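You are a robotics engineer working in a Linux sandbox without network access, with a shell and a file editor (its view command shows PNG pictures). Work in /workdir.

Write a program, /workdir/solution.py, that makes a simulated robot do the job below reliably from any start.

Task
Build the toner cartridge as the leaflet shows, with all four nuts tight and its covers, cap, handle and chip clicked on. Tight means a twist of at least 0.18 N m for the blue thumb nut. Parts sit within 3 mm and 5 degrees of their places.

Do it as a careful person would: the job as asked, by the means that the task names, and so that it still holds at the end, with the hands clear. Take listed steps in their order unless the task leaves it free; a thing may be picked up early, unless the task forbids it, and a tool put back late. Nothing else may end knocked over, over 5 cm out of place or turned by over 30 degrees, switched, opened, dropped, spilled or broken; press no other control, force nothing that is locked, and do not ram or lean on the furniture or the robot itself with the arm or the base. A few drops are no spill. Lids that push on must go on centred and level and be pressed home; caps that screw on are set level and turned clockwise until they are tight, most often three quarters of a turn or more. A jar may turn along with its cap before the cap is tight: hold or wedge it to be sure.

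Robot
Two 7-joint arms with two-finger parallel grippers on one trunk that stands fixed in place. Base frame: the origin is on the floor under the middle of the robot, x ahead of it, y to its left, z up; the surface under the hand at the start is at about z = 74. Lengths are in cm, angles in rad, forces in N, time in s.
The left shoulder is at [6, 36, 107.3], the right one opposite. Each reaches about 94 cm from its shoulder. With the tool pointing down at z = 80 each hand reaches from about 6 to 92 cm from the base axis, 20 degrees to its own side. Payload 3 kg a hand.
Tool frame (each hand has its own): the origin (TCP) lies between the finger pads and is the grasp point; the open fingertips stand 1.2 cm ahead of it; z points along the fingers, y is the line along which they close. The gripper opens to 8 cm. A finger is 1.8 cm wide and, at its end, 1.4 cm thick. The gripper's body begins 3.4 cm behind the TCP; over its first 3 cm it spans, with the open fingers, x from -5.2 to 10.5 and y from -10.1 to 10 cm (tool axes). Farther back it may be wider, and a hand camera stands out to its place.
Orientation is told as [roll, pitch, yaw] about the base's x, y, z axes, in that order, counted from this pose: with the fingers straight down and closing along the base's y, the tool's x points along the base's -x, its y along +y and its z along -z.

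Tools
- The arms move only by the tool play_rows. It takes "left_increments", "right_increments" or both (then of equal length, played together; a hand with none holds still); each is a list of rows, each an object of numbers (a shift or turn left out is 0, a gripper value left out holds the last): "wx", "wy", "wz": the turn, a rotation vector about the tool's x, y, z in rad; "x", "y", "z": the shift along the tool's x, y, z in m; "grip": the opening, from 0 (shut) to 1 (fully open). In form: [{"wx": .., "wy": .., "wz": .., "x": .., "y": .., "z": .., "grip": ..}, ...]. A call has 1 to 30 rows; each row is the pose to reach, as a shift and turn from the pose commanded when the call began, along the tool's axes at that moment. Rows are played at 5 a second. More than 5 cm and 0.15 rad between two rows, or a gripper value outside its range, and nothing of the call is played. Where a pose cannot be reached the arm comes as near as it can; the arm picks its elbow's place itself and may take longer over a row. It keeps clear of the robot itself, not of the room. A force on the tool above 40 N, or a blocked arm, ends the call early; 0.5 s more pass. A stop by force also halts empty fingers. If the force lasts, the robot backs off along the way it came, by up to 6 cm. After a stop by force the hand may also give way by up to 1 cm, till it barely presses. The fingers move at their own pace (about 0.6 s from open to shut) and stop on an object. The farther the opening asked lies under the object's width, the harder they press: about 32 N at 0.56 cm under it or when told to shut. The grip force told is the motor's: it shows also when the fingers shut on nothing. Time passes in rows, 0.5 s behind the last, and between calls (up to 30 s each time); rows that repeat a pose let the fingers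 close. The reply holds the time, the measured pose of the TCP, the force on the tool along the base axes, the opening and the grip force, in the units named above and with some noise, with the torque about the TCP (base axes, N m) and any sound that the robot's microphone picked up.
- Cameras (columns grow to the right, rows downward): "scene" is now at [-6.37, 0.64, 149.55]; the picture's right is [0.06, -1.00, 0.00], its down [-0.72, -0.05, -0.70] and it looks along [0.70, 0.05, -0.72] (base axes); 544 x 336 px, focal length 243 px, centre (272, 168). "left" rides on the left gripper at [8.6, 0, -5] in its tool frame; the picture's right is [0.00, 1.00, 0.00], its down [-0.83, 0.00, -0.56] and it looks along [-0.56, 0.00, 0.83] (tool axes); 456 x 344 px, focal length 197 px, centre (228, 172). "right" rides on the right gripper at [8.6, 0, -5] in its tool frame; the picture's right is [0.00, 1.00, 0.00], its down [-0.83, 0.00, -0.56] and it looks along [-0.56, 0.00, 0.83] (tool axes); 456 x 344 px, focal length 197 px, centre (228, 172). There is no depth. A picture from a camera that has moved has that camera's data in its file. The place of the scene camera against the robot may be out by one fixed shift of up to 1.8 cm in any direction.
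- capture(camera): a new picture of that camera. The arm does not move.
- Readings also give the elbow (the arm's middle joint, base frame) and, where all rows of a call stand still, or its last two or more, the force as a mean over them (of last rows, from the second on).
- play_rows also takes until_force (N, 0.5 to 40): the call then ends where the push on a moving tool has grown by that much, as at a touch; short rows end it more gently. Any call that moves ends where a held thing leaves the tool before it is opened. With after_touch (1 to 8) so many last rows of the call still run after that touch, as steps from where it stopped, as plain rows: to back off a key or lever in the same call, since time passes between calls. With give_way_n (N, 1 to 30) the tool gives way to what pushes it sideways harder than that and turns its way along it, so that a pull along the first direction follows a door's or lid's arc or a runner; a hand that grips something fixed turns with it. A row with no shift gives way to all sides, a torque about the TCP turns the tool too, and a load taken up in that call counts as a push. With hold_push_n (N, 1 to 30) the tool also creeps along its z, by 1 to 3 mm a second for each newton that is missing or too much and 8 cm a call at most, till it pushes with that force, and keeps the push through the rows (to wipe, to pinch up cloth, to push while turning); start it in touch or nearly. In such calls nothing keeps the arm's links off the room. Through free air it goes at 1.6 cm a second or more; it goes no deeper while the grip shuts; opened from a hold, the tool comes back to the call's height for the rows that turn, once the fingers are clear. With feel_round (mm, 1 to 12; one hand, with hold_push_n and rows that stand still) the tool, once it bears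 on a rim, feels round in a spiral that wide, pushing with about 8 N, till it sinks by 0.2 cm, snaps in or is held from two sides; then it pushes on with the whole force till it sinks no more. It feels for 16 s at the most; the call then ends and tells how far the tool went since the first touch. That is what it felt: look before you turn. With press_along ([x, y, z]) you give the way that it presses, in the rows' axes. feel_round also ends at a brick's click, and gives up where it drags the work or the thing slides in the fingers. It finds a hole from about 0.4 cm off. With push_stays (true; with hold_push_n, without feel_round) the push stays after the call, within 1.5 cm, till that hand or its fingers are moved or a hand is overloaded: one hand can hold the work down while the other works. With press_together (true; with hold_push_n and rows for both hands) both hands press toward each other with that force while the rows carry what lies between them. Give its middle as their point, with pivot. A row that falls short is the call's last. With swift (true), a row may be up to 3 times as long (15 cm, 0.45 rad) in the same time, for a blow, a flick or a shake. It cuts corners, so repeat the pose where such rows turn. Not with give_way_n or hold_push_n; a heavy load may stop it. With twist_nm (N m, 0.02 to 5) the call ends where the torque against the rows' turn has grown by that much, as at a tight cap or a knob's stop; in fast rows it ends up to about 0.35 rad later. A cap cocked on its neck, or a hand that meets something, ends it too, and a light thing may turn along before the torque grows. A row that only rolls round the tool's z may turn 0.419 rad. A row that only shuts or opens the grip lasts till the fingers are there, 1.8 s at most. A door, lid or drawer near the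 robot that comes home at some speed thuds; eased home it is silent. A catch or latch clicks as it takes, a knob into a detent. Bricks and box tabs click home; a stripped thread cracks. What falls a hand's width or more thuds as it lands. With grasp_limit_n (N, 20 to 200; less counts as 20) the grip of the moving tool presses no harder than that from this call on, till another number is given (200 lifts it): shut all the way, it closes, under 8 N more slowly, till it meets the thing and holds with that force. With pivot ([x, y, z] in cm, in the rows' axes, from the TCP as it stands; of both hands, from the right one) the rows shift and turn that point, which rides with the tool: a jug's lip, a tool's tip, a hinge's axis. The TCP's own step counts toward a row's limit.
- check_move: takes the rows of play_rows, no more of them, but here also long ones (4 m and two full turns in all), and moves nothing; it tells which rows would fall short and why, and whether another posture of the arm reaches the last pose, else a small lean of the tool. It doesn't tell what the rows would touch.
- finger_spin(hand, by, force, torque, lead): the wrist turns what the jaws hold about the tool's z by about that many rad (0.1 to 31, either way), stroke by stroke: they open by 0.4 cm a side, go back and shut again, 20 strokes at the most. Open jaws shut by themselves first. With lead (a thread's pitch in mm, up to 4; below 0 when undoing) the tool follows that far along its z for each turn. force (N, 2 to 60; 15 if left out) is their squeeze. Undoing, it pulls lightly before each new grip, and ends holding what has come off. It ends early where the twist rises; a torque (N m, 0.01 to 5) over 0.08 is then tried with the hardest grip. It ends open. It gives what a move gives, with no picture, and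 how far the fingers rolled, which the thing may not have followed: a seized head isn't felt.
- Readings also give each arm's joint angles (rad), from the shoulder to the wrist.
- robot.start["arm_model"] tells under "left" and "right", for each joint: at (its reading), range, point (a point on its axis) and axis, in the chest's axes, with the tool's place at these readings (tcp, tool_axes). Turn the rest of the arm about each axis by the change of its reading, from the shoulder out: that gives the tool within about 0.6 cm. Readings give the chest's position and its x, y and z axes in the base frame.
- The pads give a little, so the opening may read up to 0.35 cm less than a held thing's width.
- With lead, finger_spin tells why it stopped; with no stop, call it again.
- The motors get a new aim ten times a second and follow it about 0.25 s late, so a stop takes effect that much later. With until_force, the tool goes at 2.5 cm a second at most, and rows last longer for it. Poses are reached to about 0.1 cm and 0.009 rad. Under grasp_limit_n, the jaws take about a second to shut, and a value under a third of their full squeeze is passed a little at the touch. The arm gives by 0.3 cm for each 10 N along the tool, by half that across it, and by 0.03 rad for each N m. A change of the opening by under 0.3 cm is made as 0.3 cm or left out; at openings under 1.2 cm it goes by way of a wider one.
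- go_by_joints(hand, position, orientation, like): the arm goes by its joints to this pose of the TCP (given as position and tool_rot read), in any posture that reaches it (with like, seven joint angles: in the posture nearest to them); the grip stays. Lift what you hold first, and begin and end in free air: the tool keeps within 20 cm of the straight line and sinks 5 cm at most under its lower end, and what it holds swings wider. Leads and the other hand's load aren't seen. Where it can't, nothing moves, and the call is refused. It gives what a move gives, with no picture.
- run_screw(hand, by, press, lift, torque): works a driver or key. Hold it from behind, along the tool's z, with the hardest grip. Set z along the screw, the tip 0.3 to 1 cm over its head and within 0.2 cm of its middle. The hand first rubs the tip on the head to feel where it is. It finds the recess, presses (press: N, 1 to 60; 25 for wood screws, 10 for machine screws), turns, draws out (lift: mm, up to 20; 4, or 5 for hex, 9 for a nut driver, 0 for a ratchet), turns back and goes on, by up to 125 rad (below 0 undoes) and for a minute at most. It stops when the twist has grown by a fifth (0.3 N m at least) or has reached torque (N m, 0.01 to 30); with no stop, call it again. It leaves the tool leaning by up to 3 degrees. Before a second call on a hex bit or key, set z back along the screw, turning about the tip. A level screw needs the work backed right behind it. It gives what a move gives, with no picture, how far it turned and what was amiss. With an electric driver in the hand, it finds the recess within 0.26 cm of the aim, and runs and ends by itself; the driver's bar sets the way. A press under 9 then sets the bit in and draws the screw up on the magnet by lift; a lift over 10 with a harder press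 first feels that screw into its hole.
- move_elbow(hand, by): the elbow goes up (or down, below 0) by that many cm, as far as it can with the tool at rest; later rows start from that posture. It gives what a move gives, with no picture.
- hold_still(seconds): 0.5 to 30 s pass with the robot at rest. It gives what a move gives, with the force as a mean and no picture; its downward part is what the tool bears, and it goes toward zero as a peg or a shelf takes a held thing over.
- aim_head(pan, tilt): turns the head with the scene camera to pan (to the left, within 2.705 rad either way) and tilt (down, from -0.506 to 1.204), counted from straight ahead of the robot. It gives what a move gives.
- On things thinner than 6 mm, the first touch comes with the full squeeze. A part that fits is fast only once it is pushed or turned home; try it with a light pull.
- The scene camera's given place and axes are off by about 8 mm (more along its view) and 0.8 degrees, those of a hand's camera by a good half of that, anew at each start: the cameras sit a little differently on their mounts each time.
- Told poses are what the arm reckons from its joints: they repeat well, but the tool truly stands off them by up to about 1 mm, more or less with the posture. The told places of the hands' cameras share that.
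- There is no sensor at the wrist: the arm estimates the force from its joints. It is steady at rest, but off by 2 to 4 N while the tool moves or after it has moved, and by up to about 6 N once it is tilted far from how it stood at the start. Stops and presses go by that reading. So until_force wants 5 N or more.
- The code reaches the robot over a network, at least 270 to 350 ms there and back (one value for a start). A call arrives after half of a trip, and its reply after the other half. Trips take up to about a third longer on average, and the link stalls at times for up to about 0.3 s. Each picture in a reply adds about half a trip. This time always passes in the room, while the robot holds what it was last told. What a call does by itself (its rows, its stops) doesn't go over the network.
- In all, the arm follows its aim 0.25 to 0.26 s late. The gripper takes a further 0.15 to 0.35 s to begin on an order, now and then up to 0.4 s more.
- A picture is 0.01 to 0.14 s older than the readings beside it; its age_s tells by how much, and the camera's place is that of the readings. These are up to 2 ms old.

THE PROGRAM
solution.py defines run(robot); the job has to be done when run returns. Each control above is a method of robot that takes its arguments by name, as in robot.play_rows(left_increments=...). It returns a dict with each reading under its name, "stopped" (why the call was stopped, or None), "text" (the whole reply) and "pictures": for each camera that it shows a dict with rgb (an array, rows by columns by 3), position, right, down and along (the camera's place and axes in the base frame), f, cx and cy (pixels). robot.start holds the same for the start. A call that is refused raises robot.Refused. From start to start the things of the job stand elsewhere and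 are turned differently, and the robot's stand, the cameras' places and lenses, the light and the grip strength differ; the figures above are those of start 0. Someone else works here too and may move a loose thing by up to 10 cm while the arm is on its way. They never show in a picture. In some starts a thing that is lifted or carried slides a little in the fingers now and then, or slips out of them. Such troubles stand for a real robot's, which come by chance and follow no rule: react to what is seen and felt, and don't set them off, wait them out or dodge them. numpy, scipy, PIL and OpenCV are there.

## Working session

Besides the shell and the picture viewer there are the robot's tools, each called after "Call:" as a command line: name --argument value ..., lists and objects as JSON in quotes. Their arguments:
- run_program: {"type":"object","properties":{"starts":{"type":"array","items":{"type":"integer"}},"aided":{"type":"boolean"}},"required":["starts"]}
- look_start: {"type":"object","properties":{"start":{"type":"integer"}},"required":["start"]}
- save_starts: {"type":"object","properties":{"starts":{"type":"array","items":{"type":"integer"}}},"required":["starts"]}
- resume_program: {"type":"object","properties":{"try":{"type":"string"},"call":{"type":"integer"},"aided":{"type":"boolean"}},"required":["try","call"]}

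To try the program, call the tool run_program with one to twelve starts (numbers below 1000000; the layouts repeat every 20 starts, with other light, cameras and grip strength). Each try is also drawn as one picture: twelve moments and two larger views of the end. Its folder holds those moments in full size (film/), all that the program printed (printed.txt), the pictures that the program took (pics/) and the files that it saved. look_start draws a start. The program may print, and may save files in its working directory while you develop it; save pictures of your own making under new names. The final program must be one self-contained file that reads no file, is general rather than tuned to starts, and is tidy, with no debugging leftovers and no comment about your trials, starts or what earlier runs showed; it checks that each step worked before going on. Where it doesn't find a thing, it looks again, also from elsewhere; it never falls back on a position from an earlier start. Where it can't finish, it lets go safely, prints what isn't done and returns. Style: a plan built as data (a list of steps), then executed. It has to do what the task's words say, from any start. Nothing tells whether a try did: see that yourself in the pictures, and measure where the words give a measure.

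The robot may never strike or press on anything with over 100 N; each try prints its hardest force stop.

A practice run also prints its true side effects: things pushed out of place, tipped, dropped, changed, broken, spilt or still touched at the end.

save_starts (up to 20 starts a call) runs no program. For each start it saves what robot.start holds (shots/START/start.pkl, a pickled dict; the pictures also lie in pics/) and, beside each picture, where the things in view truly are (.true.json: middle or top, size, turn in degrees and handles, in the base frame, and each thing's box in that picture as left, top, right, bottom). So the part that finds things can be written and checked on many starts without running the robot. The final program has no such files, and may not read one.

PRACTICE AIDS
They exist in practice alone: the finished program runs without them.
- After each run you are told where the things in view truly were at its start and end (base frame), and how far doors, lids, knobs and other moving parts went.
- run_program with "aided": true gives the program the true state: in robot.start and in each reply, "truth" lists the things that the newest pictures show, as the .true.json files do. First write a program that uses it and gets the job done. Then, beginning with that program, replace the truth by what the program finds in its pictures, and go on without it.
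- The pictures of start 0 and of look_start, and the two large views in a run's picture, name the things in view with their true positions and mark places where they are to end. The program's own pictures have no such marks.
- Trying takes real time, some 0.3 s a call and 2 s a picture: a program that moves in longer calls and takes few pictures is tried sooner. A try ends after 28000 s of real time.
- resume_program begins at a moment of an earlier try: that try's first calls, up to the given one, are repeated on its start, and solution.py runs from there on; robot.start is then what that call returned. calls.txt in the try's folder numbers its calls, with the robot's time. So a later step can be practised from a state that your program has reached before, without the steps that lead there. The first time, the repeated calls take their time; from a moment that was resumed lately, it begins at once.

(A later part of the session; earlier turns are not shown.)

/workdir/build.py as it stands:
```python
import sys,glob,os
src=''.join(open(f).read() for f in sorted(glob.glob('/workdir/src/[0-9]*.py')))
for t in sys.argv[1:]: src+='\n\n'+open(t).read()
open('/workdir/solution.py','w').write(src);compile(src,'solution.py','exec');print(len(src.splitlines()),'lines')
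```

```bash
cd /workdir && cat src/10_geometry.py src/20_shapes.py
```

```text
"""Builds the toner cartridge of the leaflet with two arms.

Every thing is known by its shape and colours and is found in the pictures of the hand cameras.
PLAN, at the end, lists the steps. Lengths are in cm, angles in rad; a pose is a 4 x 4 matrix.
"""
import contextlib
import functools
import itertools
import math
from dataclasses import dataclass
from typing import Callable, NamedTuple

import cv2
import numpy as np
from scipy import ndimage
from scipy.spatial import cKDTree
from scipy.spatial.transform import Rotation

# ---------------------------------------------------------------- poses

X, Y, Z = np.eye(3)
HALF = math.pi / 2
RANDOM = np.random.default_rng(0)


def unit(v):
    return v / np.maximum(np.linalg.norm(v, axis=-1, keepdims=True), 1e-9)


def wrap(angle):
    return (angle + math.pi) % (2 * math.pi) - math.pi


def pose(at=(0, 0, 0), turn=np.eye(3)):
    """One pose, or many if given many places or turns."""
    at, turn = np.asarray(at, float), np.asarray(turn, float)
    out = np.tile(np.eye(4), np.broadcast_shapes(at.shape[:-1], turn.shape[:-2]) + (1, 1))
    out[..., :3, 3], out[..., :3, :3] = at, turn
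    return out


def shift(x=0.0, y=0.0, z=0.0):
    return pose((x, y, z))


def spin(vector):
    return pose(turn=Rotation.from_rotvec(vector).as_matrix())


def flat(x, y, z, yaw=0.0):
    return shift(x, y, z) @ spin(Z * yaw)


def inverse(frame):
    return np.linalg.inv(frame)


def apply(frame, points):
    return np.asarray(points, float) @ frame[:3, :3].T + frame[:3, 3]


def apply_each(frames, points):
    """The same points in each of many frames."""
    return points @ frames[:, :3, :3].transpose(0, 2, 1) + frames[:, None, :3, 3]


def twist(frame):
    """Shift and rotation vector of a pose."""
    return np.r_[frame[:3, 3], Rotation.from_matrix(frame[:3, :3]).as_rotvec()]


def untwist(six):
    return pose(six[..., :3]) @ spin(six[..., 3:])


def heading(frame):
    return math.atan2(frame[1, 0], frame[0, 0])


def turn_between(a, b):
    """The shortest turn that takes direction a to direction b."""
    return spin(unit(np.cross(a, b)) * math.acos(np.clip(np.dot(a, b), -1, 1)))


def slant(frame):
    """Angle between a pose's z and the vertical."""
    return np.arccos(np.clip(frame[..., 2, 2], -1, 1))


def apart(a, b):
    """Distance and angle between two poses."""
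    trace = (a[..., :3, :3] * b[..., :3, :3]).sum((-2, -1))
    return np.linalg.norm(a[..., :3, 3] - b[..., :3, 3], axis=-1), np.arccos(np.clip((trace - 1) / 2, -1, 1))


def alike(a, b, distance, angle):
    gap, turn = apart(a, b)
    return (gap < distance) & (turn < angle)


def spaced(low, high, step):
    count = max(1, int(round((high - low) / step)))
    return low + (np.arange(count) + 0.5) * (high - low) / count


def grid(*axes):
    return np.stack(np.meshgrid(*axes, indexing="ij"), -1).reshape(-1, len(axes))


def some(count, total):
    """So many indices, spread evenly over a total."""
    return np.linspace(0, total - 1, count).round().astype(int)


# ---------------------------------------------------------------- shapes

# Each paint: two tints (log red / green, log blue / green) between which it lies, how far it
# strays from them, and the range of its log brightness.
PALETTE = {
    "slate": ((-0.07, 0.045), (-0.05, 0.025), 0.025, 3.9, 5.3),
    "black": ((0.01, -0.01), (0.13, -0.17), 0.032, 0.0, 4.5),
    "grey": ((0.0, 0.0), (0.02, -0.02), 0.02, 4.15, 5.0),
    "white": ((0.025, -0.04), (0.055, -0.11), 0.028, 4.6, 6.0),
    "cream": ((0.05, -0.11), (0.085, -0.17), 0.025, 4.3, 5.6),
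    "brown": ((0.25, -0.38), (0.36, -0.56), 0.04, 4.0, 5.1),
    "yellow": ((0.1, -0.45), (0.16, -0.95), 0.05, 4.0, 5.5),
    "teal": ((-0.3, -0.04), (-0.9, -0.08), 0.05, 3.5, 5.2),
    "orange": ((0.45, -0.42), (0.66, -0.95), 0.06, 3.8, 5.4),
    "blue": ((-0.22, 0.25), (-0.5, 0.5), 0.05, 3.4, 5.3),
    "red": ((0.55, -0.08), (1.1, -0.18), 0.08, 3.3, 5.2),
    "green": ((-0.25, -0.38), (-0.46, -0.72), 0.06, 3.5, 5.3),
    "circuit": ((-0.25, -0.2), (0.15, -0.6), 0.1, 2.5, 4.8),
}
PAINTS = list(PALETTE)
DIRECTIONS = np.array([(math.sqrt(1 - z * z) * math.cos(2.4 * i), math.sqrt(1 - z * z) * math.sin(2.4 * i), z)
                       for i, z in enumerate(spaced(-1, 1, 2 / 64))])


class Shape:
    """A thing made of boxes and rods along its axes.

    lines holds the edges that show in pictures (point, direction); skin holds points of its
    surface (point, index of the paint there).
    """

    def __init__(self, paint="black", step=0.5):
        self.paint, self.step = paint, step
        self.boxes, self.rods = np.zeros((0, 2, 3)), []
        self.lines, self.skin = np.zeros((0, 6)), np.zeros((0, 4))
        self.sketches = {}

    def line(self, a, b):
        way = unit(np.subtract(b, a, dtype=float))
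        points = a + np.outer(spaced(0, math.dist(a, b), self.step), way)
        self.lines = np.r_[self.lines, np.c_[points, np.tile(way, (len(points), 1))]]
        return self

    def loop(self, xs, ys, zs):
        """The edges of a rectangle: one of the three is a number, the others are ranges."""
        corners = grid(*[np.atleast_1d(v) for v in (xs, ys, zs)])
        for a, b in ((0, 1), (1, 3), (3, 2), (2, 0)):
            self.line(corners[a], corners[b])
        return self

    def circle(self, centre, axis, radius):
        along, u, v = np.roll(np.eye(3), -axis, 0)
        angles = spaced(0, 2 * math.pi, min(self.step / radius, 0.5))[:, None]
        out = u * np.cos(angles) + v * np.sin(angles)
        return np.c_[centre + radius * out, np.cross(along, out)]

    def ring(self, centre, axis, radius):
        self.lines = np.r_[self.lines, self.circle(centre, axis, radius)]
        return self

    def coat(self, points, paint):
        self.skin = np.r_[self.skin, np.c_[points, np.full(len(points), PAINTS.index(paint or self.paint))]]

    def label(self, xs, ys, zs, paint):
        """A rectangle of another paint on one of the faces."""
        low, high = np.array([(np.min(v), np.max(v)) for v in (xs, ys, zs)]).T
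        under = ((self.skin[:, :3] > low - 0.05) & (self.skin[:, :3] < high + 0.05)).all(1)
        self.skin[under, 3] = PAINTS.index(paint)
        return self.loop(xs, ys, zs)

    def box(self, xs, ys, zs, edges="all", paint=None):
        spans = xs, ys, zs = sorted(xs), sorted(ys), sorted(zs)
        self.boxes = np.r_[self.boxes, np.array(spans, float).T[None]]
        for face in range(3):
            self.coat(grid(*[span if i == face else spaced(*span, self.step) for i, span in enumerate(spans)]), paint)
        if edges:
            self.loop(xs, ys, zs[1])
        if edges == "all":
            self.loop(xs, ys, zs[0])
            for x, y in itertools.product(xs, ys):
                self.line((x, y, zs[0]), (x, y, zs[1]))
        return self

    def rod(self, centre, axis, span, radius, rims=(0, 1), outlined=True, paint=None):
        centre, along = np.array(centre, float), np.eye(3)[axis]
        self.rods.append((centre, axis, sorted(span), radius, outlined))
        hoops = [(station, radius) for station in spaced(*sorted(span), self.step)]
        for station, size in hoops + list(itertools.product(span, spaced(0, radius, self.step))):
            self.coat(self.circle(centre + along * station, axis, size)[:, :3], paint)
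        for end in rims:
            self.ring(centre + along * span[end], axis, radius)
        return self

    def add(self, other, frame):
        """Joins another shape to this one; the frame turns it by quarter turns about z only."""
        turn = frame[:3, :3].round()
        self.boxes = np.r_[self.boxes, np.sort(apply(frame, other.boxes), axis=1)]
        for centre, axis, span, radius, outlined in other.rods:
            along = turn[:, axis]
            self.rods.append((apply(frame, centre), int(np.abs(along).argmax()),
                              sorted(np.multiply(span, along.sum())), radius, outlined))
        self.lines = np.r_[self.lines, np.c_[apply(frame, other.lines[:, :3]), other.lines[:, 3:] @ turn.T]]
        self.skin = np.r_[self.skin, np.c_[apply(frame, other.skin[:, :3]), other.skin[:, 3]]]
        return self

    def edges(self, eye):
        """Edge points and their directions, with the outlines of the rods as seen from eye."""
        lines = [self.lines]
        for centre, axis, span, radius, outlined in self.rods:
            along = np.eye(3)[axis]
            out = (eye - centre) * (1 - along)
            near = min(radius / max(np.linalg.norm(out), 1e-6), 1.0)
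            stations = centre + np.outer(spaced(*span, min(self.step, max((span[1] - span[0]) / 7, 0.16))), along)
            for side in (-1, 1) if outlined else ():
                rim = near * unit(out) + side * math.sqrt(1 - near ** 2) * np.cross(along, unit(out))
                lines.append(np.c_[stations + radius * rim, np.tile(along, (len(stations), 1))])
        return np.hsplit(np.concatenate(lines), 2)

    def hides(self, eye, points, grow=-0.03):
        """Which of the points lie behind this shape as seen from eye."""
        rays = points - eye
        rays = np.where(np.abs(rays) < 1e-9, 1e-9, rays)
        a = (self.boxes[:, 0] - grow - eye).T[..., None] / rays.T[:, None]
        b = (self.boxes[:, 1] + grow - eye).T[..., None] / rays.T[:, None]
        enter, leave = np.minimum(a, b).max(0), np.maximum(a, b).min(0)
        hidden = ((enter < leave) & (enter < 1) & (leave > 0)).any(0)
        for centre, axis, span, radius, _ in self.rods:
            across = 1 - np.eye(3)[axis]
            start, way = (eye - centre) * across, rays * across
            square = (way ** 2).sum(1) + 1e-12
            middle = -(way @ start) / square
            half = np.sqrt(np.maximum(middle ** 2 - (start @ start - (radius + grow) ** 2) / square, 0))
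            ends = (centre[axis] + np.array([[span[0] - grow], [span[1] + grow]]) - eye[axis]) / rays[:, axis]
            enter, leave = np.maximum(middle - half, ends.min(0)), np.minimum(middle + half, ends.max(0))
            hidden |= (enter < leave) & (enter < 1) & (leave > 0)
        return hidden

    def distance(self, points):
        """How far each point is from this shape; below zero inside it."""
        middles, halves = self.boxes.mean(1), (self.boxes[:, 1] - self.boxes[:, 0]) / 2
        gaps = [np.abs(points.T[:, None] - middles.T[..., None]) - halves.T[..., None]]
        for centre, axis, span, radius, _ in self.rods:
            offset = np.roll((points - centre).T, -axis, 0)
            axial = np.abs(offset[0] - (span[0] + span[1]) / 2) - (span[1] - span[0]) / 2
            gaps.append(np.array([np.hypot(offset[1], offset[2]) - radius, axial, np.minimum(axial, 0)])[:, None])
        gaps = np.concatenate(gaps, 1)
        return (np.sqrt((np.maximum(gaps, 0) ** 2).sum(0)) + np.minimum(gaps.max(0), 0)).min(0)

    def corners(self):
        """The corners of its boxes and points on the rims of its rods."""
        rims = [self.circle(centre + np.eye(3)[axis] * end, axis, radius)[:, :3]
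                for centre, axis, span, radius, _ in self.rods for end in span]
        return np.concatenate([grid(*box.T) for box in self.boxes] + rims)

    def middle(self):
        return (self.corners.min(0) + self.corners.max(0)) / 2

    def radius(self):
        return float(np.linalg.norm(np.ptp(self.corners, axis=0))) / 2

    def lowest(self, frames):
        """The height of its lowest point, at one pose or at many."""
        return (frames[..., 2, :3] @ self.corners.T).min(-1) + frames[..., 2, 3]

    def sketch(self, direction, count=64):
        """The shape as seen from one of DIRECTIONS.

        Gives points on its skin with their paints, points on its edges with their directions, and
        points just outside its outline.
        """
        if direction not in self.sketches:
            view = DIRECTIONS[direction]
            eye = self.middle + 60 * view
            skin = self.skin[RANDOM.permutation(len(self.skin))[:12 * count]]
            skin = skin[~self.hides(eye, skin[:, :3])]
            around = 0.4 * self.step * unit(np.cross(view, DIRECTIONS[some(6, 64)] + 0.01))
            inner = np.all([self.hides(eye, eye + 2 * (skin[:, :3] + off - eye), 0) for off in around], axis=0)
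            skin = skin[inner] if inner.sum() > 8 else skin
            points, ways = self.edges(eye)
            shown = ~self.hides(eye, points) & (np.abs(ways @ view) < 0.95)
            points, ways = points[shown], ways[shown]
            rarity = (np.abs(ways @ ways[some(40, len(ways))].T) > 0.9).sum(1).clip(2) ** -0.6
            drawn = np.searchsorted(np.cumsum(rarity), spaced(0, rarity.sum(), rarity.sum() / (3 * count)))
            points, ways = points[drawn], ways[drawn]
            across = unit(np.cross(ways, view)) * min(1.2 * self.step, 0.6)
            halo = np.r_[points + across, points - across]
            halo = halo[~self.hides(eye, eye + 2 * (halo - eye), 0.5 * min(self.step, 0.5))]
            edges = some(count, len(points))
            self.sketches[direction] = np.c_[skin[some(count, len(skin))], points[edges], ways[edges],
                                             halo[some(count, len(halo))]].astype(np.float32)
        return self.sketches[direction]


# ---------------------------------------------------------------- the things

TABLE, TABLE_EDGE, PLATE, RAIL, NOTCH, TIP = 74.0, 46.0, 0.58, 1.5, 2.6, 1.22
WALL, END_WALL = 3.6, 3.8
STUD_X, PIN_X, HOPPER_X, BAR_HOLES = -2.34, 7.05, -5.27, (-2.65, 6.74)
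SLOTS = {"auger": (-5.245, 1.6), "supply": (-0.437, 1.67), "developer": (1.463, 2.06),
         "drum": (3.815, 1.9), "charge": (5.765, 2.46)}


def housing_shape():
    """x points to the rear, y to the left; the origin is under the middle of the box."""
    shape = Shape().box((-7.84, 7.84), (-14, 14), (0.06, 0.3), edges=None).loop((-7.84, 7.84), (-14, 14), 0.06)
    for xs in ((-7.84, -7.27), (-3.23, -1.49), (6.88, 7.84)):
        shape.box(xs, (-12.6, 12.6), (0, WALL - 0.03), edges="top")
    cuts = [-7.84] + [x + side for x, _ in SLOTS.values() for side in (-0.345, 0.345)] + [7.84]
    for side in (-1, 1):
        ys = (side * 12.6, side * 14)
        for front, rear in zip(cuts[::2], cuts[1::2]):
            shape.box((front, rear), ys, (0, END_WALL - 0.2), edges=None)
            shape.box((front + 0.185 * (front > -7), rear - 0.185 * (rear < 7)), ys, (3.5, END_WALL), edges="top")
        for x in cuts:
            shape.line((x, ys[1], 0 if abs(x) > 7 else 2.4), (x, ys[1], END_WALL - 0.2))
        for x, bottom in SLOTS.values():
            shape.box((x - 0.345, x + 0.345), ys, (0, bottom), edges=None)
        shape.box((2.3, 2.9), (side * 12.15, side * 12.6), (0, WALL), edges=None)
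        for x, y, top, radius in ((STUD_X, 6.2, 5.45, 0.3), (STUD_X, 13.3, 5.9, 0.3),
                                  (PIN_X, 13.3, 4.65, 0.25), (7.3, 9, 4.0, 0.25)):
            shape.rod((x, side * y, 0), 2, (WALL, top), radius, (), False, "white" if top > 5 else None)
    shape.box((-9.43, -7.84), (7.85, 11.2), (0.06, 1.53)).box((-8.9, -8.56), (8.84, 10.22), (1.53, 2.3), edges=None)
    return shape.label(-7.84, (-8.8, 0.3), (0.75, 3.1), "white")


def roller_shape(paint, radius):
    """A roller along x with an axle at each end. All but the thin auger have collars."""
    length, collar = (11.85, 12.5) if radius > 0.5 else (11.35, 12.35)
    shape = Shape(paint).rod((0, 0, 0), 0, (-length, length), radius, (0, 1) if radius > 0.5 else ())
    for side in (-1, 1):
        shape.rod((0, 0, 0), 0, (side * length, side * collar), min(radius, 0.5), rims=(1,), paint="white")
        shape.rod((0, 0, 0), 0, (side * collar, side * 13.85), 0.3, rims=(1,), paint="white")
    return shape


def bar_shape():
    shape = Shape("white", 0.3).box((-7.55, 7.55), (-0.7, 0.7), (0, 0.79))
    for z in (0, 0.79):
        shape.ring((BAR_HOLES[0], 0, z), 2, 0.335).ring((BAR_HOLES[1], 0, z), 2, 0.29)
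    return shape


def lid_shape():
    shape = Shape("black", 0.4).box((-12.42, 12.42), (-2.57, 2.27), (0.4, 0.8), edges="top")
    shape.box((-12, 12), (-1.9, 1.9), (0, 0.4), edges=None).label((-11.42, -5.4), (-1.6, 1.43), 0.82, "white")
    for side in (-1, 1):
        shape.box((side * 2.8, side * 3.2), (-0.5, 0.5), (0.8, 1.6))
    return shape.rod((8.8, 0, 0), 2, (0.8, 1.63), 0.9, rims=(1,)).ring((8.8, 0, 1.63), 2, 0.63)


def metering_shape():
    shape = Shape("white", 0.4).box((-12.28, 12.28), (-0.7, 0.7), (0, 0.58))
    shape.box((-11.8, 11.8), (0.7, 2.71), (0, 0.16), edges="top", paint="brown")
    return shape.ring((-6.2, 0, 0.58), 2, 0.335).ring((6.2, 0, 0.58), 2, 0.335)


def guard_shape():
    shape = Shape("orange", 0.4).box((-12.2, 12.2), (-2.64, 2.64), (0, 0.26), edges="top")
    shape.box((-2.97, 2.97), (-0.3, 0.2), (0.26, 1.95))
    return shape.ring((-9, 2.09, 0.26), 2, 0.29).ring((9, 2.09, 0.26), 2, 0.29)


def nut_shape():
    shape = Shape("blue", 0.2).rod((0, 0, 0), 2, (0.5, 1.5), 1.3).rod((0, 0, 0), 2, (0, 0.5), 0.7, rims=(0,))
    return shape.ring((0, 0, 1.5), 2, 0.31).ring((0, 0, 0), 2, 0.31)


def cap_shape():
    return Shape("red", 0.2).rod((0, 0, 0), 2, (0, 1.42), 1.29).ring((0, 0, 0), 2, 0.95)


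def chip_shape():
    shape = Shape("cream", 0.2).box((-1.29, 1.29), (-0.56, 0.56), (0, 1.48))
    shape.label((-1.12, 1.12), (-0.43, 0.43), 1.48, "circuit").loop((-0.72, 0.72), (-0.19, 0.19), 0)
    return shape.label((-0.95, -0.48), (-0.28, 0.28), 1.48, "yellow").label((0.48, 0.95), (-0.28, 0.28), 1.48, "yellow")


def handle_shape():
    shape = Shape("green", 0.3).box((-3.55, 3.55), (-0.74, 0.74), (2.05, 2.75))
    for side in (-1, 1):
        shape.box((side * 2.4, side * 3.58), (-0.78, 0.78), (0, 2.05))
    return shape


def mat_shape():
    return Shape("slate", 0.7).box((-5.47, 5.47), (-14, 14), (0.03, PLATE))


def tray_shape():
    """Its short rails carry the bearing bars."""
    shape = Shape("slate", 0.8).box((-15.97, 15.97), (-13.46, 13.46), (0.03, PLATE))
    for x in (-7, 7):
        shape.box((x - 0.38, x + 0.38), (-12.95, 12.95), (PLATE, RAIL), edges="top")
    for x in (-12.5, -3.5, 3.5, 12.5):
        shape.box((x - 0.38, x + 0.38), (-12.35, -9.2), (PLATE, RAIL), edges="top")
    return shape


def rack_shape():
    shape = Shape("slate", 0.8).box((-15.96, 15.96), (-13.42, 13.42), (0.03, PLATE))
    for x in (-13.2, 13.2):
        shape.box((x - 0.4, x + 0.4), (-12.8, 12.8), (PLATE, 2.9), edges="top")
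    return shape


def leaflet_shape():
    """A board wider than the leaflet, to keep clear of."""
    return Shape("white", 2.0).box((0, 0.6), (-32, 32), (0, 30), edges=None)


def pads_shape(opening):
    """The edges of the finger pads that show clearly in their own hand's camera, in the tool frame."""
    shape = Shape(step=0.1)
    for side in (-1, 1):
        outer = side * (opening / 2 + 0.932)
        shape.line((0.87, outer, -0.2), (0.87, outer, 0.88))
        shape.line((0.87, outer - side * 0.08, 1.01), (0.87, outer - side * 0.68, 1.01))
        shape.line((-0.63, outer - side * 0.28, -0.61), (-0.63, outer - side * 0.88, -0.61))
    return shape


@functools.lru_cache(maxsize=None)
def hand_shape(opening, whole=True):
    """A hand with its camera and wrist, or only what that camera sees of it, in the tool frame."""
    shape = Shape("black", 1.0).box((-2.1, 2.1), (-10.3, 10.3), (-5.5, -3.3))
    for side in (-1, 1):
        inner = side * opening / 2
        shape.box((-0.9, 0.9), (inner, inner + side * 1.4), (-0.6, TIP), edges=None)
        shape.box((-1.0, 1.0), (inner + side * 0.8, inner + side * 2.0), (-1.4, -0.6), edges=None)
        shape.box((-1.1, 1.1), (inner + side * 0.8, inner + side * 2.6), (-3.6, -1.4), edges=None)
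    if whole:
        shape.box((-2.1, 2.1), (-10.3, 10.3), (-10.5, -5.5)).box((-5.35, 0), (-1.8, 1.8), (-8.5, -4.45))
        shape.box((2, 11.15), (-1.5, 1.5), (-8.5, -4.75)).rod((0, 0, 0), 2, (-26, -10.5), 5.2, rims=())
    return shape
```

```bash
cd /workdir && cat src/40_kinds.py src/45_search.py src/80_survey.py; python3 build.py; awk 'length>120 {print FILENAME": "FNR": "length}' src/*.py; python3 -m pyflakes solution.py 2>&1 | head
```

```text
# ---------------------------------------------------------------- kinds of things, and how to hold them

DOWNWARD = pose(turn=np.diag([-1.0, 1.0, -1.0]))
ABOUT_FACE = spin(Z * math.pi)
UPRIGHT, ON_SIDE, OTHER_SIDE, UPSIDE_DOWN, ON_END = X * 0, X * HALF, X * -HALF, X * math.pi, Y * HALF


def tool_at(at, yaw=0.0, pitch=0.0):
    """A tool that points down; pitch lifts its camera."""
    return flat(*at, yaw) @ spin(Y * pitch) @ DOWNWARD


@dataclass(eq=False)
class Grip:
    """The tool's pose in a part's frame, how wide the part is there, and how poor a hold it is."""
    frame: np.ndarray
    width: float
    cost: float

    @property
    def to_take(self):
        return min(self.width + 1.4, 8.0)

    @property
    def to_leave(self):
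        return max(self.width + 0.6, 1.5)


def from_above(x, y, tips, yaws, width, cost=0.0):
    """Grips on an upright part, with the fingertips down to the given height."""
    return [Grip(tool_at((x, y, tips + TIP * math.cos(pitch) + 0.9 * abs(math.sin(pitch))), yaw, pitch), width,
                 cost + abs(pitch)) for yaw in yaws for pitch in np.arange(-4, 7) / 10]


def all_round(closing, width, across, heights, cost=0.0):
    """Grips from every side on a small part; the fingers close along its x or y on a face of the given extent."""
    spans = [[0], spaced(-across / 2, across / 2, 0.15)]
    face = grid(spans[closing], spans[1 - closing], spaced(*heights, 0.15))
    yaws = np.array([0, math.pi]) + (HALF if closing == 0 else 0)
    offsets = pose(grid([-0.7, -0.4, 0, 0.4, 0.7], [0], [0, -0.25, -0.5, -0.75, -1.0]))
    frames = np.concatenate([tool_at(face.mean(0), yaw, pitch) @ offsets
                             for yaw in yaws for pitch in np.arange(-24, 24) * math.pi / 24])
    on_pad = np.einsum("gij,pj->gpi", inverse(frames)[:, [0, 2]], np.c_[face, np.ones(len(face))])
    cover = (np.abs(on_pad - [0, 0.25]) < 0.85).all(2).mean(1)
    cover = cover / cover.max() - 0.3 * np.abs(on_pad[..., 0].mean(1))
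    return [Grip(frame, width, cost + 1 - share) for frame, share in zip(frames, cover) if share > 0.2]


@dataclass(eq=False)
class Kind:
    """What is known of a kind of thing.

    level: how high above the table its lowest point is likely to be. rests: the turns in which it
    may lie. round_axis: an axis about which it may turn unseen. twin: whether it is the same when
    turned end for end. mistaken: a half turn after which it only looks much the same. dots: dark
    spots on its top that tell these two poses apart. sway: the tilt from which it still falls back
    upright.
    """
    shape: Shape
    level: float
    grips: list = ()
    rests: tuple = (UPRIGHT,)
    round_axis: int = None
    twin: bool = True
    mistaken: np.ndarray = None
    dots: tuple = ()
    sway: float = 0.4

    @property
    def small(self):
        return self.shape.radius < 5

    def lying(self, rest):
        """Its pose in one of its rests, with its middle over the origin and its lowest point there."""
        turned = spin(rest) @ shift(*-self.shape.middle)
        return shift(z=-self.shape.lowest(turned)) @ turned

    def at_rest(self, frame):
        """The pose, tipped into the nearest of its rests."""
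        up, ups = frame[2, :3], spin(np.array(self.rests))[:, 2, :3]
        if self.round_axis is not None:
            along, parts = np.eye(3)[self.round_axis], ups[:, self.round_axis]
            ups = np.outer(parts, along) + np.outer(np.sqrt(1 - parts ** 2), unit(up * (1 - along)))
        middle = shift(*self.shape.middle)
        return frame @ middle @ turn_between(ups[(ups @ up).argmax()], up) @ inverse(middle)

    def is_resting(self, frame):
        return bool(alike(frame, self.at_rest(frame), 1, 0.003))

    def play(self, shifts, turns):
        play = np.r_[np.ones(3) * shifts, np.ones(3) * turns]
        if self.round_axis is not None:
            play[3 + self.round_axis] = 1e-4
        return play

    def same_as(self, frame):
        """The poses that can't be told from this one."""
        if self.round_axis == 2:
            level = math.atan2(frame[2, 1], frame[2, 0]) + HALF
            return frame @ spin(np.outer(level + np.arange(24) * math.pi / 12, Z))
        frames = np.array([frame, frame @ ABOUT_FACE] if self.twin else [frame])
        if self.round_axis == 0:
            rolls = np.arange(-3, 4) / 10
            return np.concatenate([f @ spin(np.outer(rolls - math.atan2(f[2, 1], f[2, 2]), X)) for f in frames])
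        return frames

    def off(self, frame, goal):
        """How far a thing is from a goal, and by what angle it is turned from it."""
        error = inverse(goal) @ frame
        distance = np.linalg.norm(apply(error, self.shape.middle) - self.shape.middle)
        if self.round_axis is None:
            return distance, apart(self.same_as(error), np.eye(4))[1].min()
        along = error[self.round_axis, self.round_axis]
        return distance, math.acos(min(abs(along) if self.round_axis == 0 else along, 1))

    def travel(self, frame, goal):
        """About how far the ends of a thing move between two poses."""
        distance, angle = self.off(frame, goal)
        return distance + angle * self.shape.radius


def spare_grips(xs, tips, width):
    """Grips across a long part, for when the usual ones can't be had."""
    return [grip for x in xs for grip in from_above(x, 0, tips, [0], width, 1.5 + 0.1 * abs(x) + 0.5 * (x > 0))]


def lying_grips(z, width, half):
    """Grips on the top and the foot of a small part that lies on its side, to move it to a freer place."""
    return [Grip(shift(z=z) @ spin(-rest) @ grip.frame, width, grip.cost + 1)
            for rest in (ON_SIDE, OTHER_SIDE) for grip in from_above(0, 0, 0.15 - half, (0, math.pi), width)]


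def roller_kind(paint, radius, core=None):
    """The auger is held by its flights and seen by its core."""
    grips = from_above(-4.4, 0, -0.45, [0], 2 * radius) + spare_grips((-9, -7, -2, 0, 4, 8), -0.45, 2 * radius)
    return Kind(roller_shape(paint, core or radius), NOTCH - (core or radius), grips, round_axis=0)


LENGTHWISE, CROSSWISE = (-HALF, HALF), (0, math.pi)
KINDS = {
    "mat": Kind(mat_shape(), 0.03),
    "rack": Kind(rack_shape(), 0.03),
    "tray": Kind(tray_shape(), 0.03),
    "housing": Kind(housing_shape(), 0.0, from_above(-7.55, 0, 2.2, LENGTHWISE, 0.57),
                    twin=False, mistaken=ABOUT_FACE),
    "auger": roller_kind("white", 1.05, 0.455),
    "supply": roller_kind("yellow", 0.8),
    "developer": roller_kind("black", 1.0),
    "charge": roller_kind("grey", 0.65),
    "drum": roller_kind("teal", 1.2),
    "bar": Kind(bar_shape(), RAIL, from_above(3.2, 0, 0.15, [0], 1.4) + from_above(0.8, 0, 0.15, CROSSWISE, 1.4, 0.4)
                + spare_grips((-5.5, 5.2), 0.15, 1.4),
                twin=False, mistaken=ABOUT_FACE, dots=tuple((x, 0, 0.79) for x in BAR_HOLES)),
    "lid": Kind(lid_shape(), RAIL, from_above(0, 0, 0.92, LENGTHWISE, 6.4), twin=False, mistaken=ABOUT_FACE),
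    "metering": Kind(metering_shape(), RAIL, from_above(0, 0, 0.24, CROSSWISE, 1.4)
                     + spare_grips((-9.5, -3.5, 3.5, 9.5), 0.24, 1.4), twin=False, mistaken=ABOUT_FACE),
    "guard": Kind(guard_shape(), RAIL,
                  from_above(0, -0.05, 0.45, LENGTHWISE, 5.94) + from_above(0, -0.05, 0.45, CROSSWISE, 0.5, 0.3),
                  twin=False, mistaken=ABOUT_FACE, dots=((-9, 2.09, 0.26), (9, 2.09, 0.26))),
    "nut": Kind(nut_shape(), 0.4, all_round(0, 2.6, 0.9, (0.5, 1.5)) + lying_grips(0.75, 1.5, 1.3),
                (UPRIGHT, X * 0.69, ON_SIDE, UPSIDE_DOWN), round_axis=2),
    "cap": Kind(cap_shape(), 0.4, all_round(0, 2.58, 0.9, (0, 1.42)) + lying_grips(0.71, 1.42, 1.29),
                (UPRIGHT, X * 0.35, ON_SIDE, UPSIDE_DOWN), round_axis=2),
    "chip": Kind(chip_shape(), 0.4,
                 all_round(0, 2.58, 1.12, (0, 1.48)) + all_round(1, 1.12, 2.58, (0, 1.48))
                 + lying_grips(0.74, 1.48, 0.56), (UPRIGHT, ON_SIDE, OTHER_SIDE, UPSIDE_DOWN, ON_END),
                 mistaken=spin(UPSIDE_DOWN), dots=((0, 0, 1.48),)),
    "handle": Kind(handle_shape(), 0.4,
                   from_above(0, 0, 1.3, CROSSWISE, 1.48) + all_round(0, 7.16, 1.56, (0.6, 2.75))
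                   + lying_grips(2.4, 0.7, 0.78), (UPRIGHT, ON_SIDE, OTHER_SIDE, UPSIDE_DOWN), sway=0.2),
}


# ---------------------------------------------------------------- searching pictures for things

def guesses(pictures, kind, shape, spots, levels, vacant, count=40):
    """The likeliest poses of a thing that lies on one of the levels, over one of the spots (x, y)."""
    paint, radius = PAINTS.index(shape.paint), shape.radius
    own = shape.skin[shape.skin[:, 3] == paint, :3]
    anchor = np.r_[own[np.linalg.norm(own - shape.middle, axis=1).argmin()], 1]
    yaws = spaced(0, math.pi if kind.twin and len(kind.rests) == 1 else 2 * math.pi, np.clip(1.2 / radius, 0.1, 0.5))
    turned = np.concatenate([spin(np.outer(yaws, Z)) @ kind.lying(rest) for rest in kind.rests])
    turned[:, :2, 3] -= (turned @ anchor)[:, :2]
    blur, least = (10, 0.05) if shape.paint == "slate" else (1.2, 0.3)
    seeds = []
    for level in levels:
        points = np.c_[spots, np.full(len(spots), TABLE + level + (turned @ anchor)[:, 2].mean())]
        seen = np.array([p.sample(p.project(points), p.evidence(blur)[..., [paint, -1]]) for p in pictures])
        likely = (seen[..., 0] * seen[..., 1]).sum(0) >= least * seen[..., 1].sum(0)
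        likely &= seen[..., 1].any(0) | (radius > 12) & np.any([p.inside(p.project(points)) for p in pictures], 0)
        seeds += [(x, y, TABLE + level) for x, y in spots[likely]]
    if not seeds:
        return np.zeros((0, 4, 4))
    frames = (pose(RANDOM.permutation(seeds)[:30000 // len(turned)])[:, None] @ turned).reshape(-1, 4, 4)
    frames = frames[np.argsort(-sum(picture.rate(shape, frames, 2.5, skip=3)[0] for picture in pictures))[:3000]]
    cells = np.c_[frames[:, :2, 3] / min(radius, 2.5), 2 * frames[:, :3, 0], 1.4 * frames[:, :3, 2]].round()
    frames = frames[np.sort(np.unique(cells, axis=0, return_index=True)[1])]
    return frames[vacant(frames)][:count]


def rating(pictures, shape, frames, blur=0.7):
    """The mean rating of poses over the pictures, each counted by how much of the shape it shows."""
    merits, shares = np.array([picture.rate(shape, frames, blur) for picture in pictures]).transpose(1, 0, 2)
    return merits.sum(0) / np.maximum(shares.sum(0).max(), 1)


def improve(pictures, shape, frames, play, vacant=None, level=False, rounds=14):
    """Lets each guess wander, by ever smaller steps, to where it rates best; gives the best first.

    A level guess turns only about the vertical.
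    """
    centre = shift(*shape.middle)
    for i in range(rounds):
        if not len(frames):
            break
        scale, blur = 0.1 ** (i / rounds), (2.5, 1.2, 0.7)[3 * i // rounds]
        steps = RANDOM.normal(size=(len(frames), 32, 6)) * (RANDOM.random((len(frames), 32, 6)) < 0.45)
        steps[:, 0] = 0
        steps[..., 3:] = steps[..., 3:4] * frames[:, None, 2, :3] * play[3:].max() if level else steps[..., 3:] * play[3:]
        steps[..., :3] *= play[:3]
        tries = np.repeat(frames, 32, 0) @ centre @ untwist(steps.reshape(-1, 6) * scale) @ inverse(centre)
        merits = rating(pictures, shape, tries, blur).reshape(-1, 32)
        order = np.argsort(-merits.max(1))[:max(8, int(0.85 * len(frames)))]
        frames = tries.reshape(-1, 32, 4, 4)[order, merits.argmax(1)[order]]
        frames = frames[vacant(frames)] if vacant else frames
    return frames


def judged(pictures, shape, frame, play, others, level=False):
    """A Body fitted to the pictures from this pose, with its match and rating."""
    play = np.minimum(play, np.repeat((0.4, 0.15), 3))
    if level:
        play[3:] = np.maximum(play[3:] * np.abs(frame[2, :3]), 1e-4)
    body = Body(shape, frame, play)
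    fit(pictures, [body], others)
    body.rating = rating(pictures, shape, body.frame[None])[0]
    return body


def pick_out(pictures, shape, frames, play, others, vacant=None, level=False):
    """Improves guessed poses, and fits the best few that differ."""
    distinct = []
    for frame in improve(pictures, shape, frames, play, vacant, level):
        if len(distinct) < 4 and not any(alike(frame, other, 0.25, 0.08) for other in distinct):
            distinct.append(frame)
    return [judged(pictures, shape, frame, play, others, level) for frame in distinct]


def likeliest(pictures, kind, bodies, play, others):
    """The best of the bodies. One that lies in none of its rests has to be clearly better than one
    that does, and much better if there is nothing near it to lean on."""
    best = best_of(bodies)
    if best is None:
        return None
    resting = [body for body in bodies if kind.is_resting(body.frame)]
    if best not in resting:
        resting += pick_out(pictures, best.shape, np.array([kind.at_rest(best.frame)] * 8), play, others, level=True)
    props = np.concatenate([np.zeros((0, 3))] + [apply(frame, shape.lines[:, :3]) for shape, frame in others])
    props = props[props[:, 2] > best.shape.lowest(best.frame) + 0.2]
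    leans = best.shape.distance(apply(inverse(best.frame), props)).min(initial=9) < 0.7
    return best_of(resting) if best_of(resting).merit + (0.1 if leans else 0.6) > best.merit else best


def best_of(bodies):
    return max(filter(None, bodies), key=lambda body: body.merit, default=None)


def right_way_round(pictures, kind, body, others):
    """The body, or the pose that it is easily mistaken for, if that explains the pictures better."""
    if body is None or kind.mistaken is None:
        return body
    middle = shift(*body.shape.middle)
    turned = body.frame @ middle @ kind.mistaken @ inverse(middle)
    if kind.dots and dots_seen(pictures, kind, turned) <= dots_seen(pictures, kind, body.frame):
        return body
    level = kind.is_resting(body.frame)
    found = pick_out(pictures, body.shape, np.array([turned] * 12), 2 * body.play, others, level=level)
    return best_of(found + [judged(pictures, body.shape, turned, body.play, others, level) if kind.dots else body])


def dots_seen(pictures, kind, frame):
    """Above zero if the places of a thing's dots are clearly darker than their surroundings."""
    total = 0.0
    for picture, dot in itertools.product(pictures, kind.dots):
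        points = apply(frame, dot + np.outer([0, -0.6, 0.6], X))
        if picture.shows(points).all() and unit(picture.eye - points[0]) @ frame[:3, 2] > 0.15:
            light = np.log(picture.sample(picture.project(points)) + 8)[:, 0]
            total += light[1:].mean() - light[0] - 0.2
    return total


# ---------------------------------------------------------------- the first look round

LOADS = {"rack": ("drum", "supply", "developer", "charge", "auger"),
         "tray": ("guard", "metering", "lid", "bar", "bar"),
         "mat": ("cap", "handle", "nut", "nut", "nut", "nut", "chip")}


def unplaced(name, near=(68, 0, TABLE)):
    return Body(KINDS[name].shape, pose(near), name=name)


def calibrate(world, arm, pictures, bodies, reaches, marks=None):
    """Finds how a hand's camera really sits, from its views of the bodies and of marks on its own fingers."""
    for body in bodies:
        body.play = 0.2 * world.leeway(body) * np.r_[1, 1, 1, np.abs(body.frame[2, :3]) + 1e-3]
        if body.name in STANDING:
            body.frame, body.play = levelled(body.frame), (1, 1, 0.2 if marks else 1e-4, 1e-4, 1e-4, 0.1)
    play = np.repeat((0.6, 0.01), 3) if bodies else (0.5, 0.5, 0.5, 1e-4, 1e-4, 0.01)
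    arm.mount = arm.mount @ fit(pictures, bodies, world.others(*bodies), reaches, play, marks)


def find_leaflet(world, pictures):
    """The leaflet leans back behind the housing; its foot is where the table turns white."""
    x, y = world.housing.frame[:2, 3]
    xs = x + np.arange(8, 26, 0.2)
    points = grid(xs, y + np.arange(-10, 10, 0.5), [TABLE])
    shown = np.array([p.shows(points, world.others()) for p in pictures])
    white = np.array([p.sample(p.project(points), p.evidence(0.7)[..., PAINTS.index("white")]) for p in pictures])
    counts, whites = (values.sum(0).reshape(len(xs), -1).sum(1) for values in (shown, shown * white))
    foot = xs[np.cumsum(0.2 * counts - whites).argmax()]
    return Body(leaflet_shape(), shift(foot, y, TABLE) @ spin(Y * math.pi / 6), name="leaflet")


def find_part(world, pictures, name, plate):
    """Finds a part on or beside its plate. A roller is likeliest to lie right across the rack."""
    body, kind, found = unplaced(name), KINDS[name], []
    if kind.round_axis == 0:
        frames = plate.frame @ pose(grid([0], np.arange(-12, 12, 0.1), [NOTCH]))
        frames = frames[world.vacancy(body)(frames)]
        best = frames[rating(pictures, body.shape, frames).argmax()]
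        found = [judged(pictures, body.shape, best, kind.play(0.1, 0.01), world.others())]
    if not world.adopt(body, best_of(found), 0.9):
        offsets = apply(inverse(plate.frame), np.c_[WORK_AREA, np.full(len(WORK_AREA), TABLE)])[:, :2]
        spots = WORK_AREA[(np.abs(offsets) < plate.shape.corners.max(0)[:2] + 5).all(1)]
        if not world.adopt(body, world.spot(pictures, body, spots, [kind.level])):
            return
    world.loose.append(body)


def survey(world):
    """Finds the housing, the plates and the parts on them."""
    left, right = world.arms
    wide = [world.view(right, (68, -16, TABLE), 37, 0, 0.4), world.view(left, (68, 27, TABLE), 37, 0, 0.4)]
    world.standing, world.loose = {}, []
    for name in STANDING:
        body = unplaced(name)
        found = [world.spot([picture], body, WORK_AREA, [KINDS[name].level]) for picture in 3 * wide]
        if not world.adopt(body, best_of(found), 0.8):
            world.search(body)
        world.standing[name] = body
    housing, rack, mat, tray = world.standing.values()
    middle, pads = (housing.centre + mat.centre) / 2, pads_shape(8.0)
    views = {left: [wide[1], world.view(left, rack.centre, 28, 0.7, 0.4)],
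             right: [wide[0], world.view(right, middle, 28, 1.1, 0.4), world.view(right, tray.centre, 28, -0.7, 0.4)]}
    views[left].append(world.view(left, middle, 28, -1.1, 0.4))
    for arm, pictures in views.items():
        calibrate(world, arm, pictures, world.plates, (14, 10, 7, 5, 3))
        calibrate(world, arm, pictures, [], (8, 5, 3, 2), pads)
        world.refind(pictures, housing)
        calibrate(world, arm, pictures, world.bodies, (5, 3, 2, 1.5), pads)
    showing = {"rack": views[left][:2], "tray": views[right][::2], "mat": views[right][:2] + views[left][::2]}
    known, world.standing["leaflet"] = world.bodies, find_leaflet(world, showing["mat"])
    for plate, names in LOADS.items():
        for name in names:
            find_part(world, showing[plate], name, world.standing[plate])
    if sum(apply(inverse(tray.frame), part.centre)[1] for part in world.loose if part.name == "bar") > 0:
        tray.frame = tray.frame @ ABOUT_FACE
    for arm, pictures in views.items():
        calibrate(world, arm, pictures, known + world.loose, (2, 1.5), pads)
2238 lines
src/45_search.py: 48: 122
src/60_world.py: 176: 122
src/85_skills.py: 97: 122
src/85_skills.py: 203: 122
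python3.13: No module named pyflakes
```

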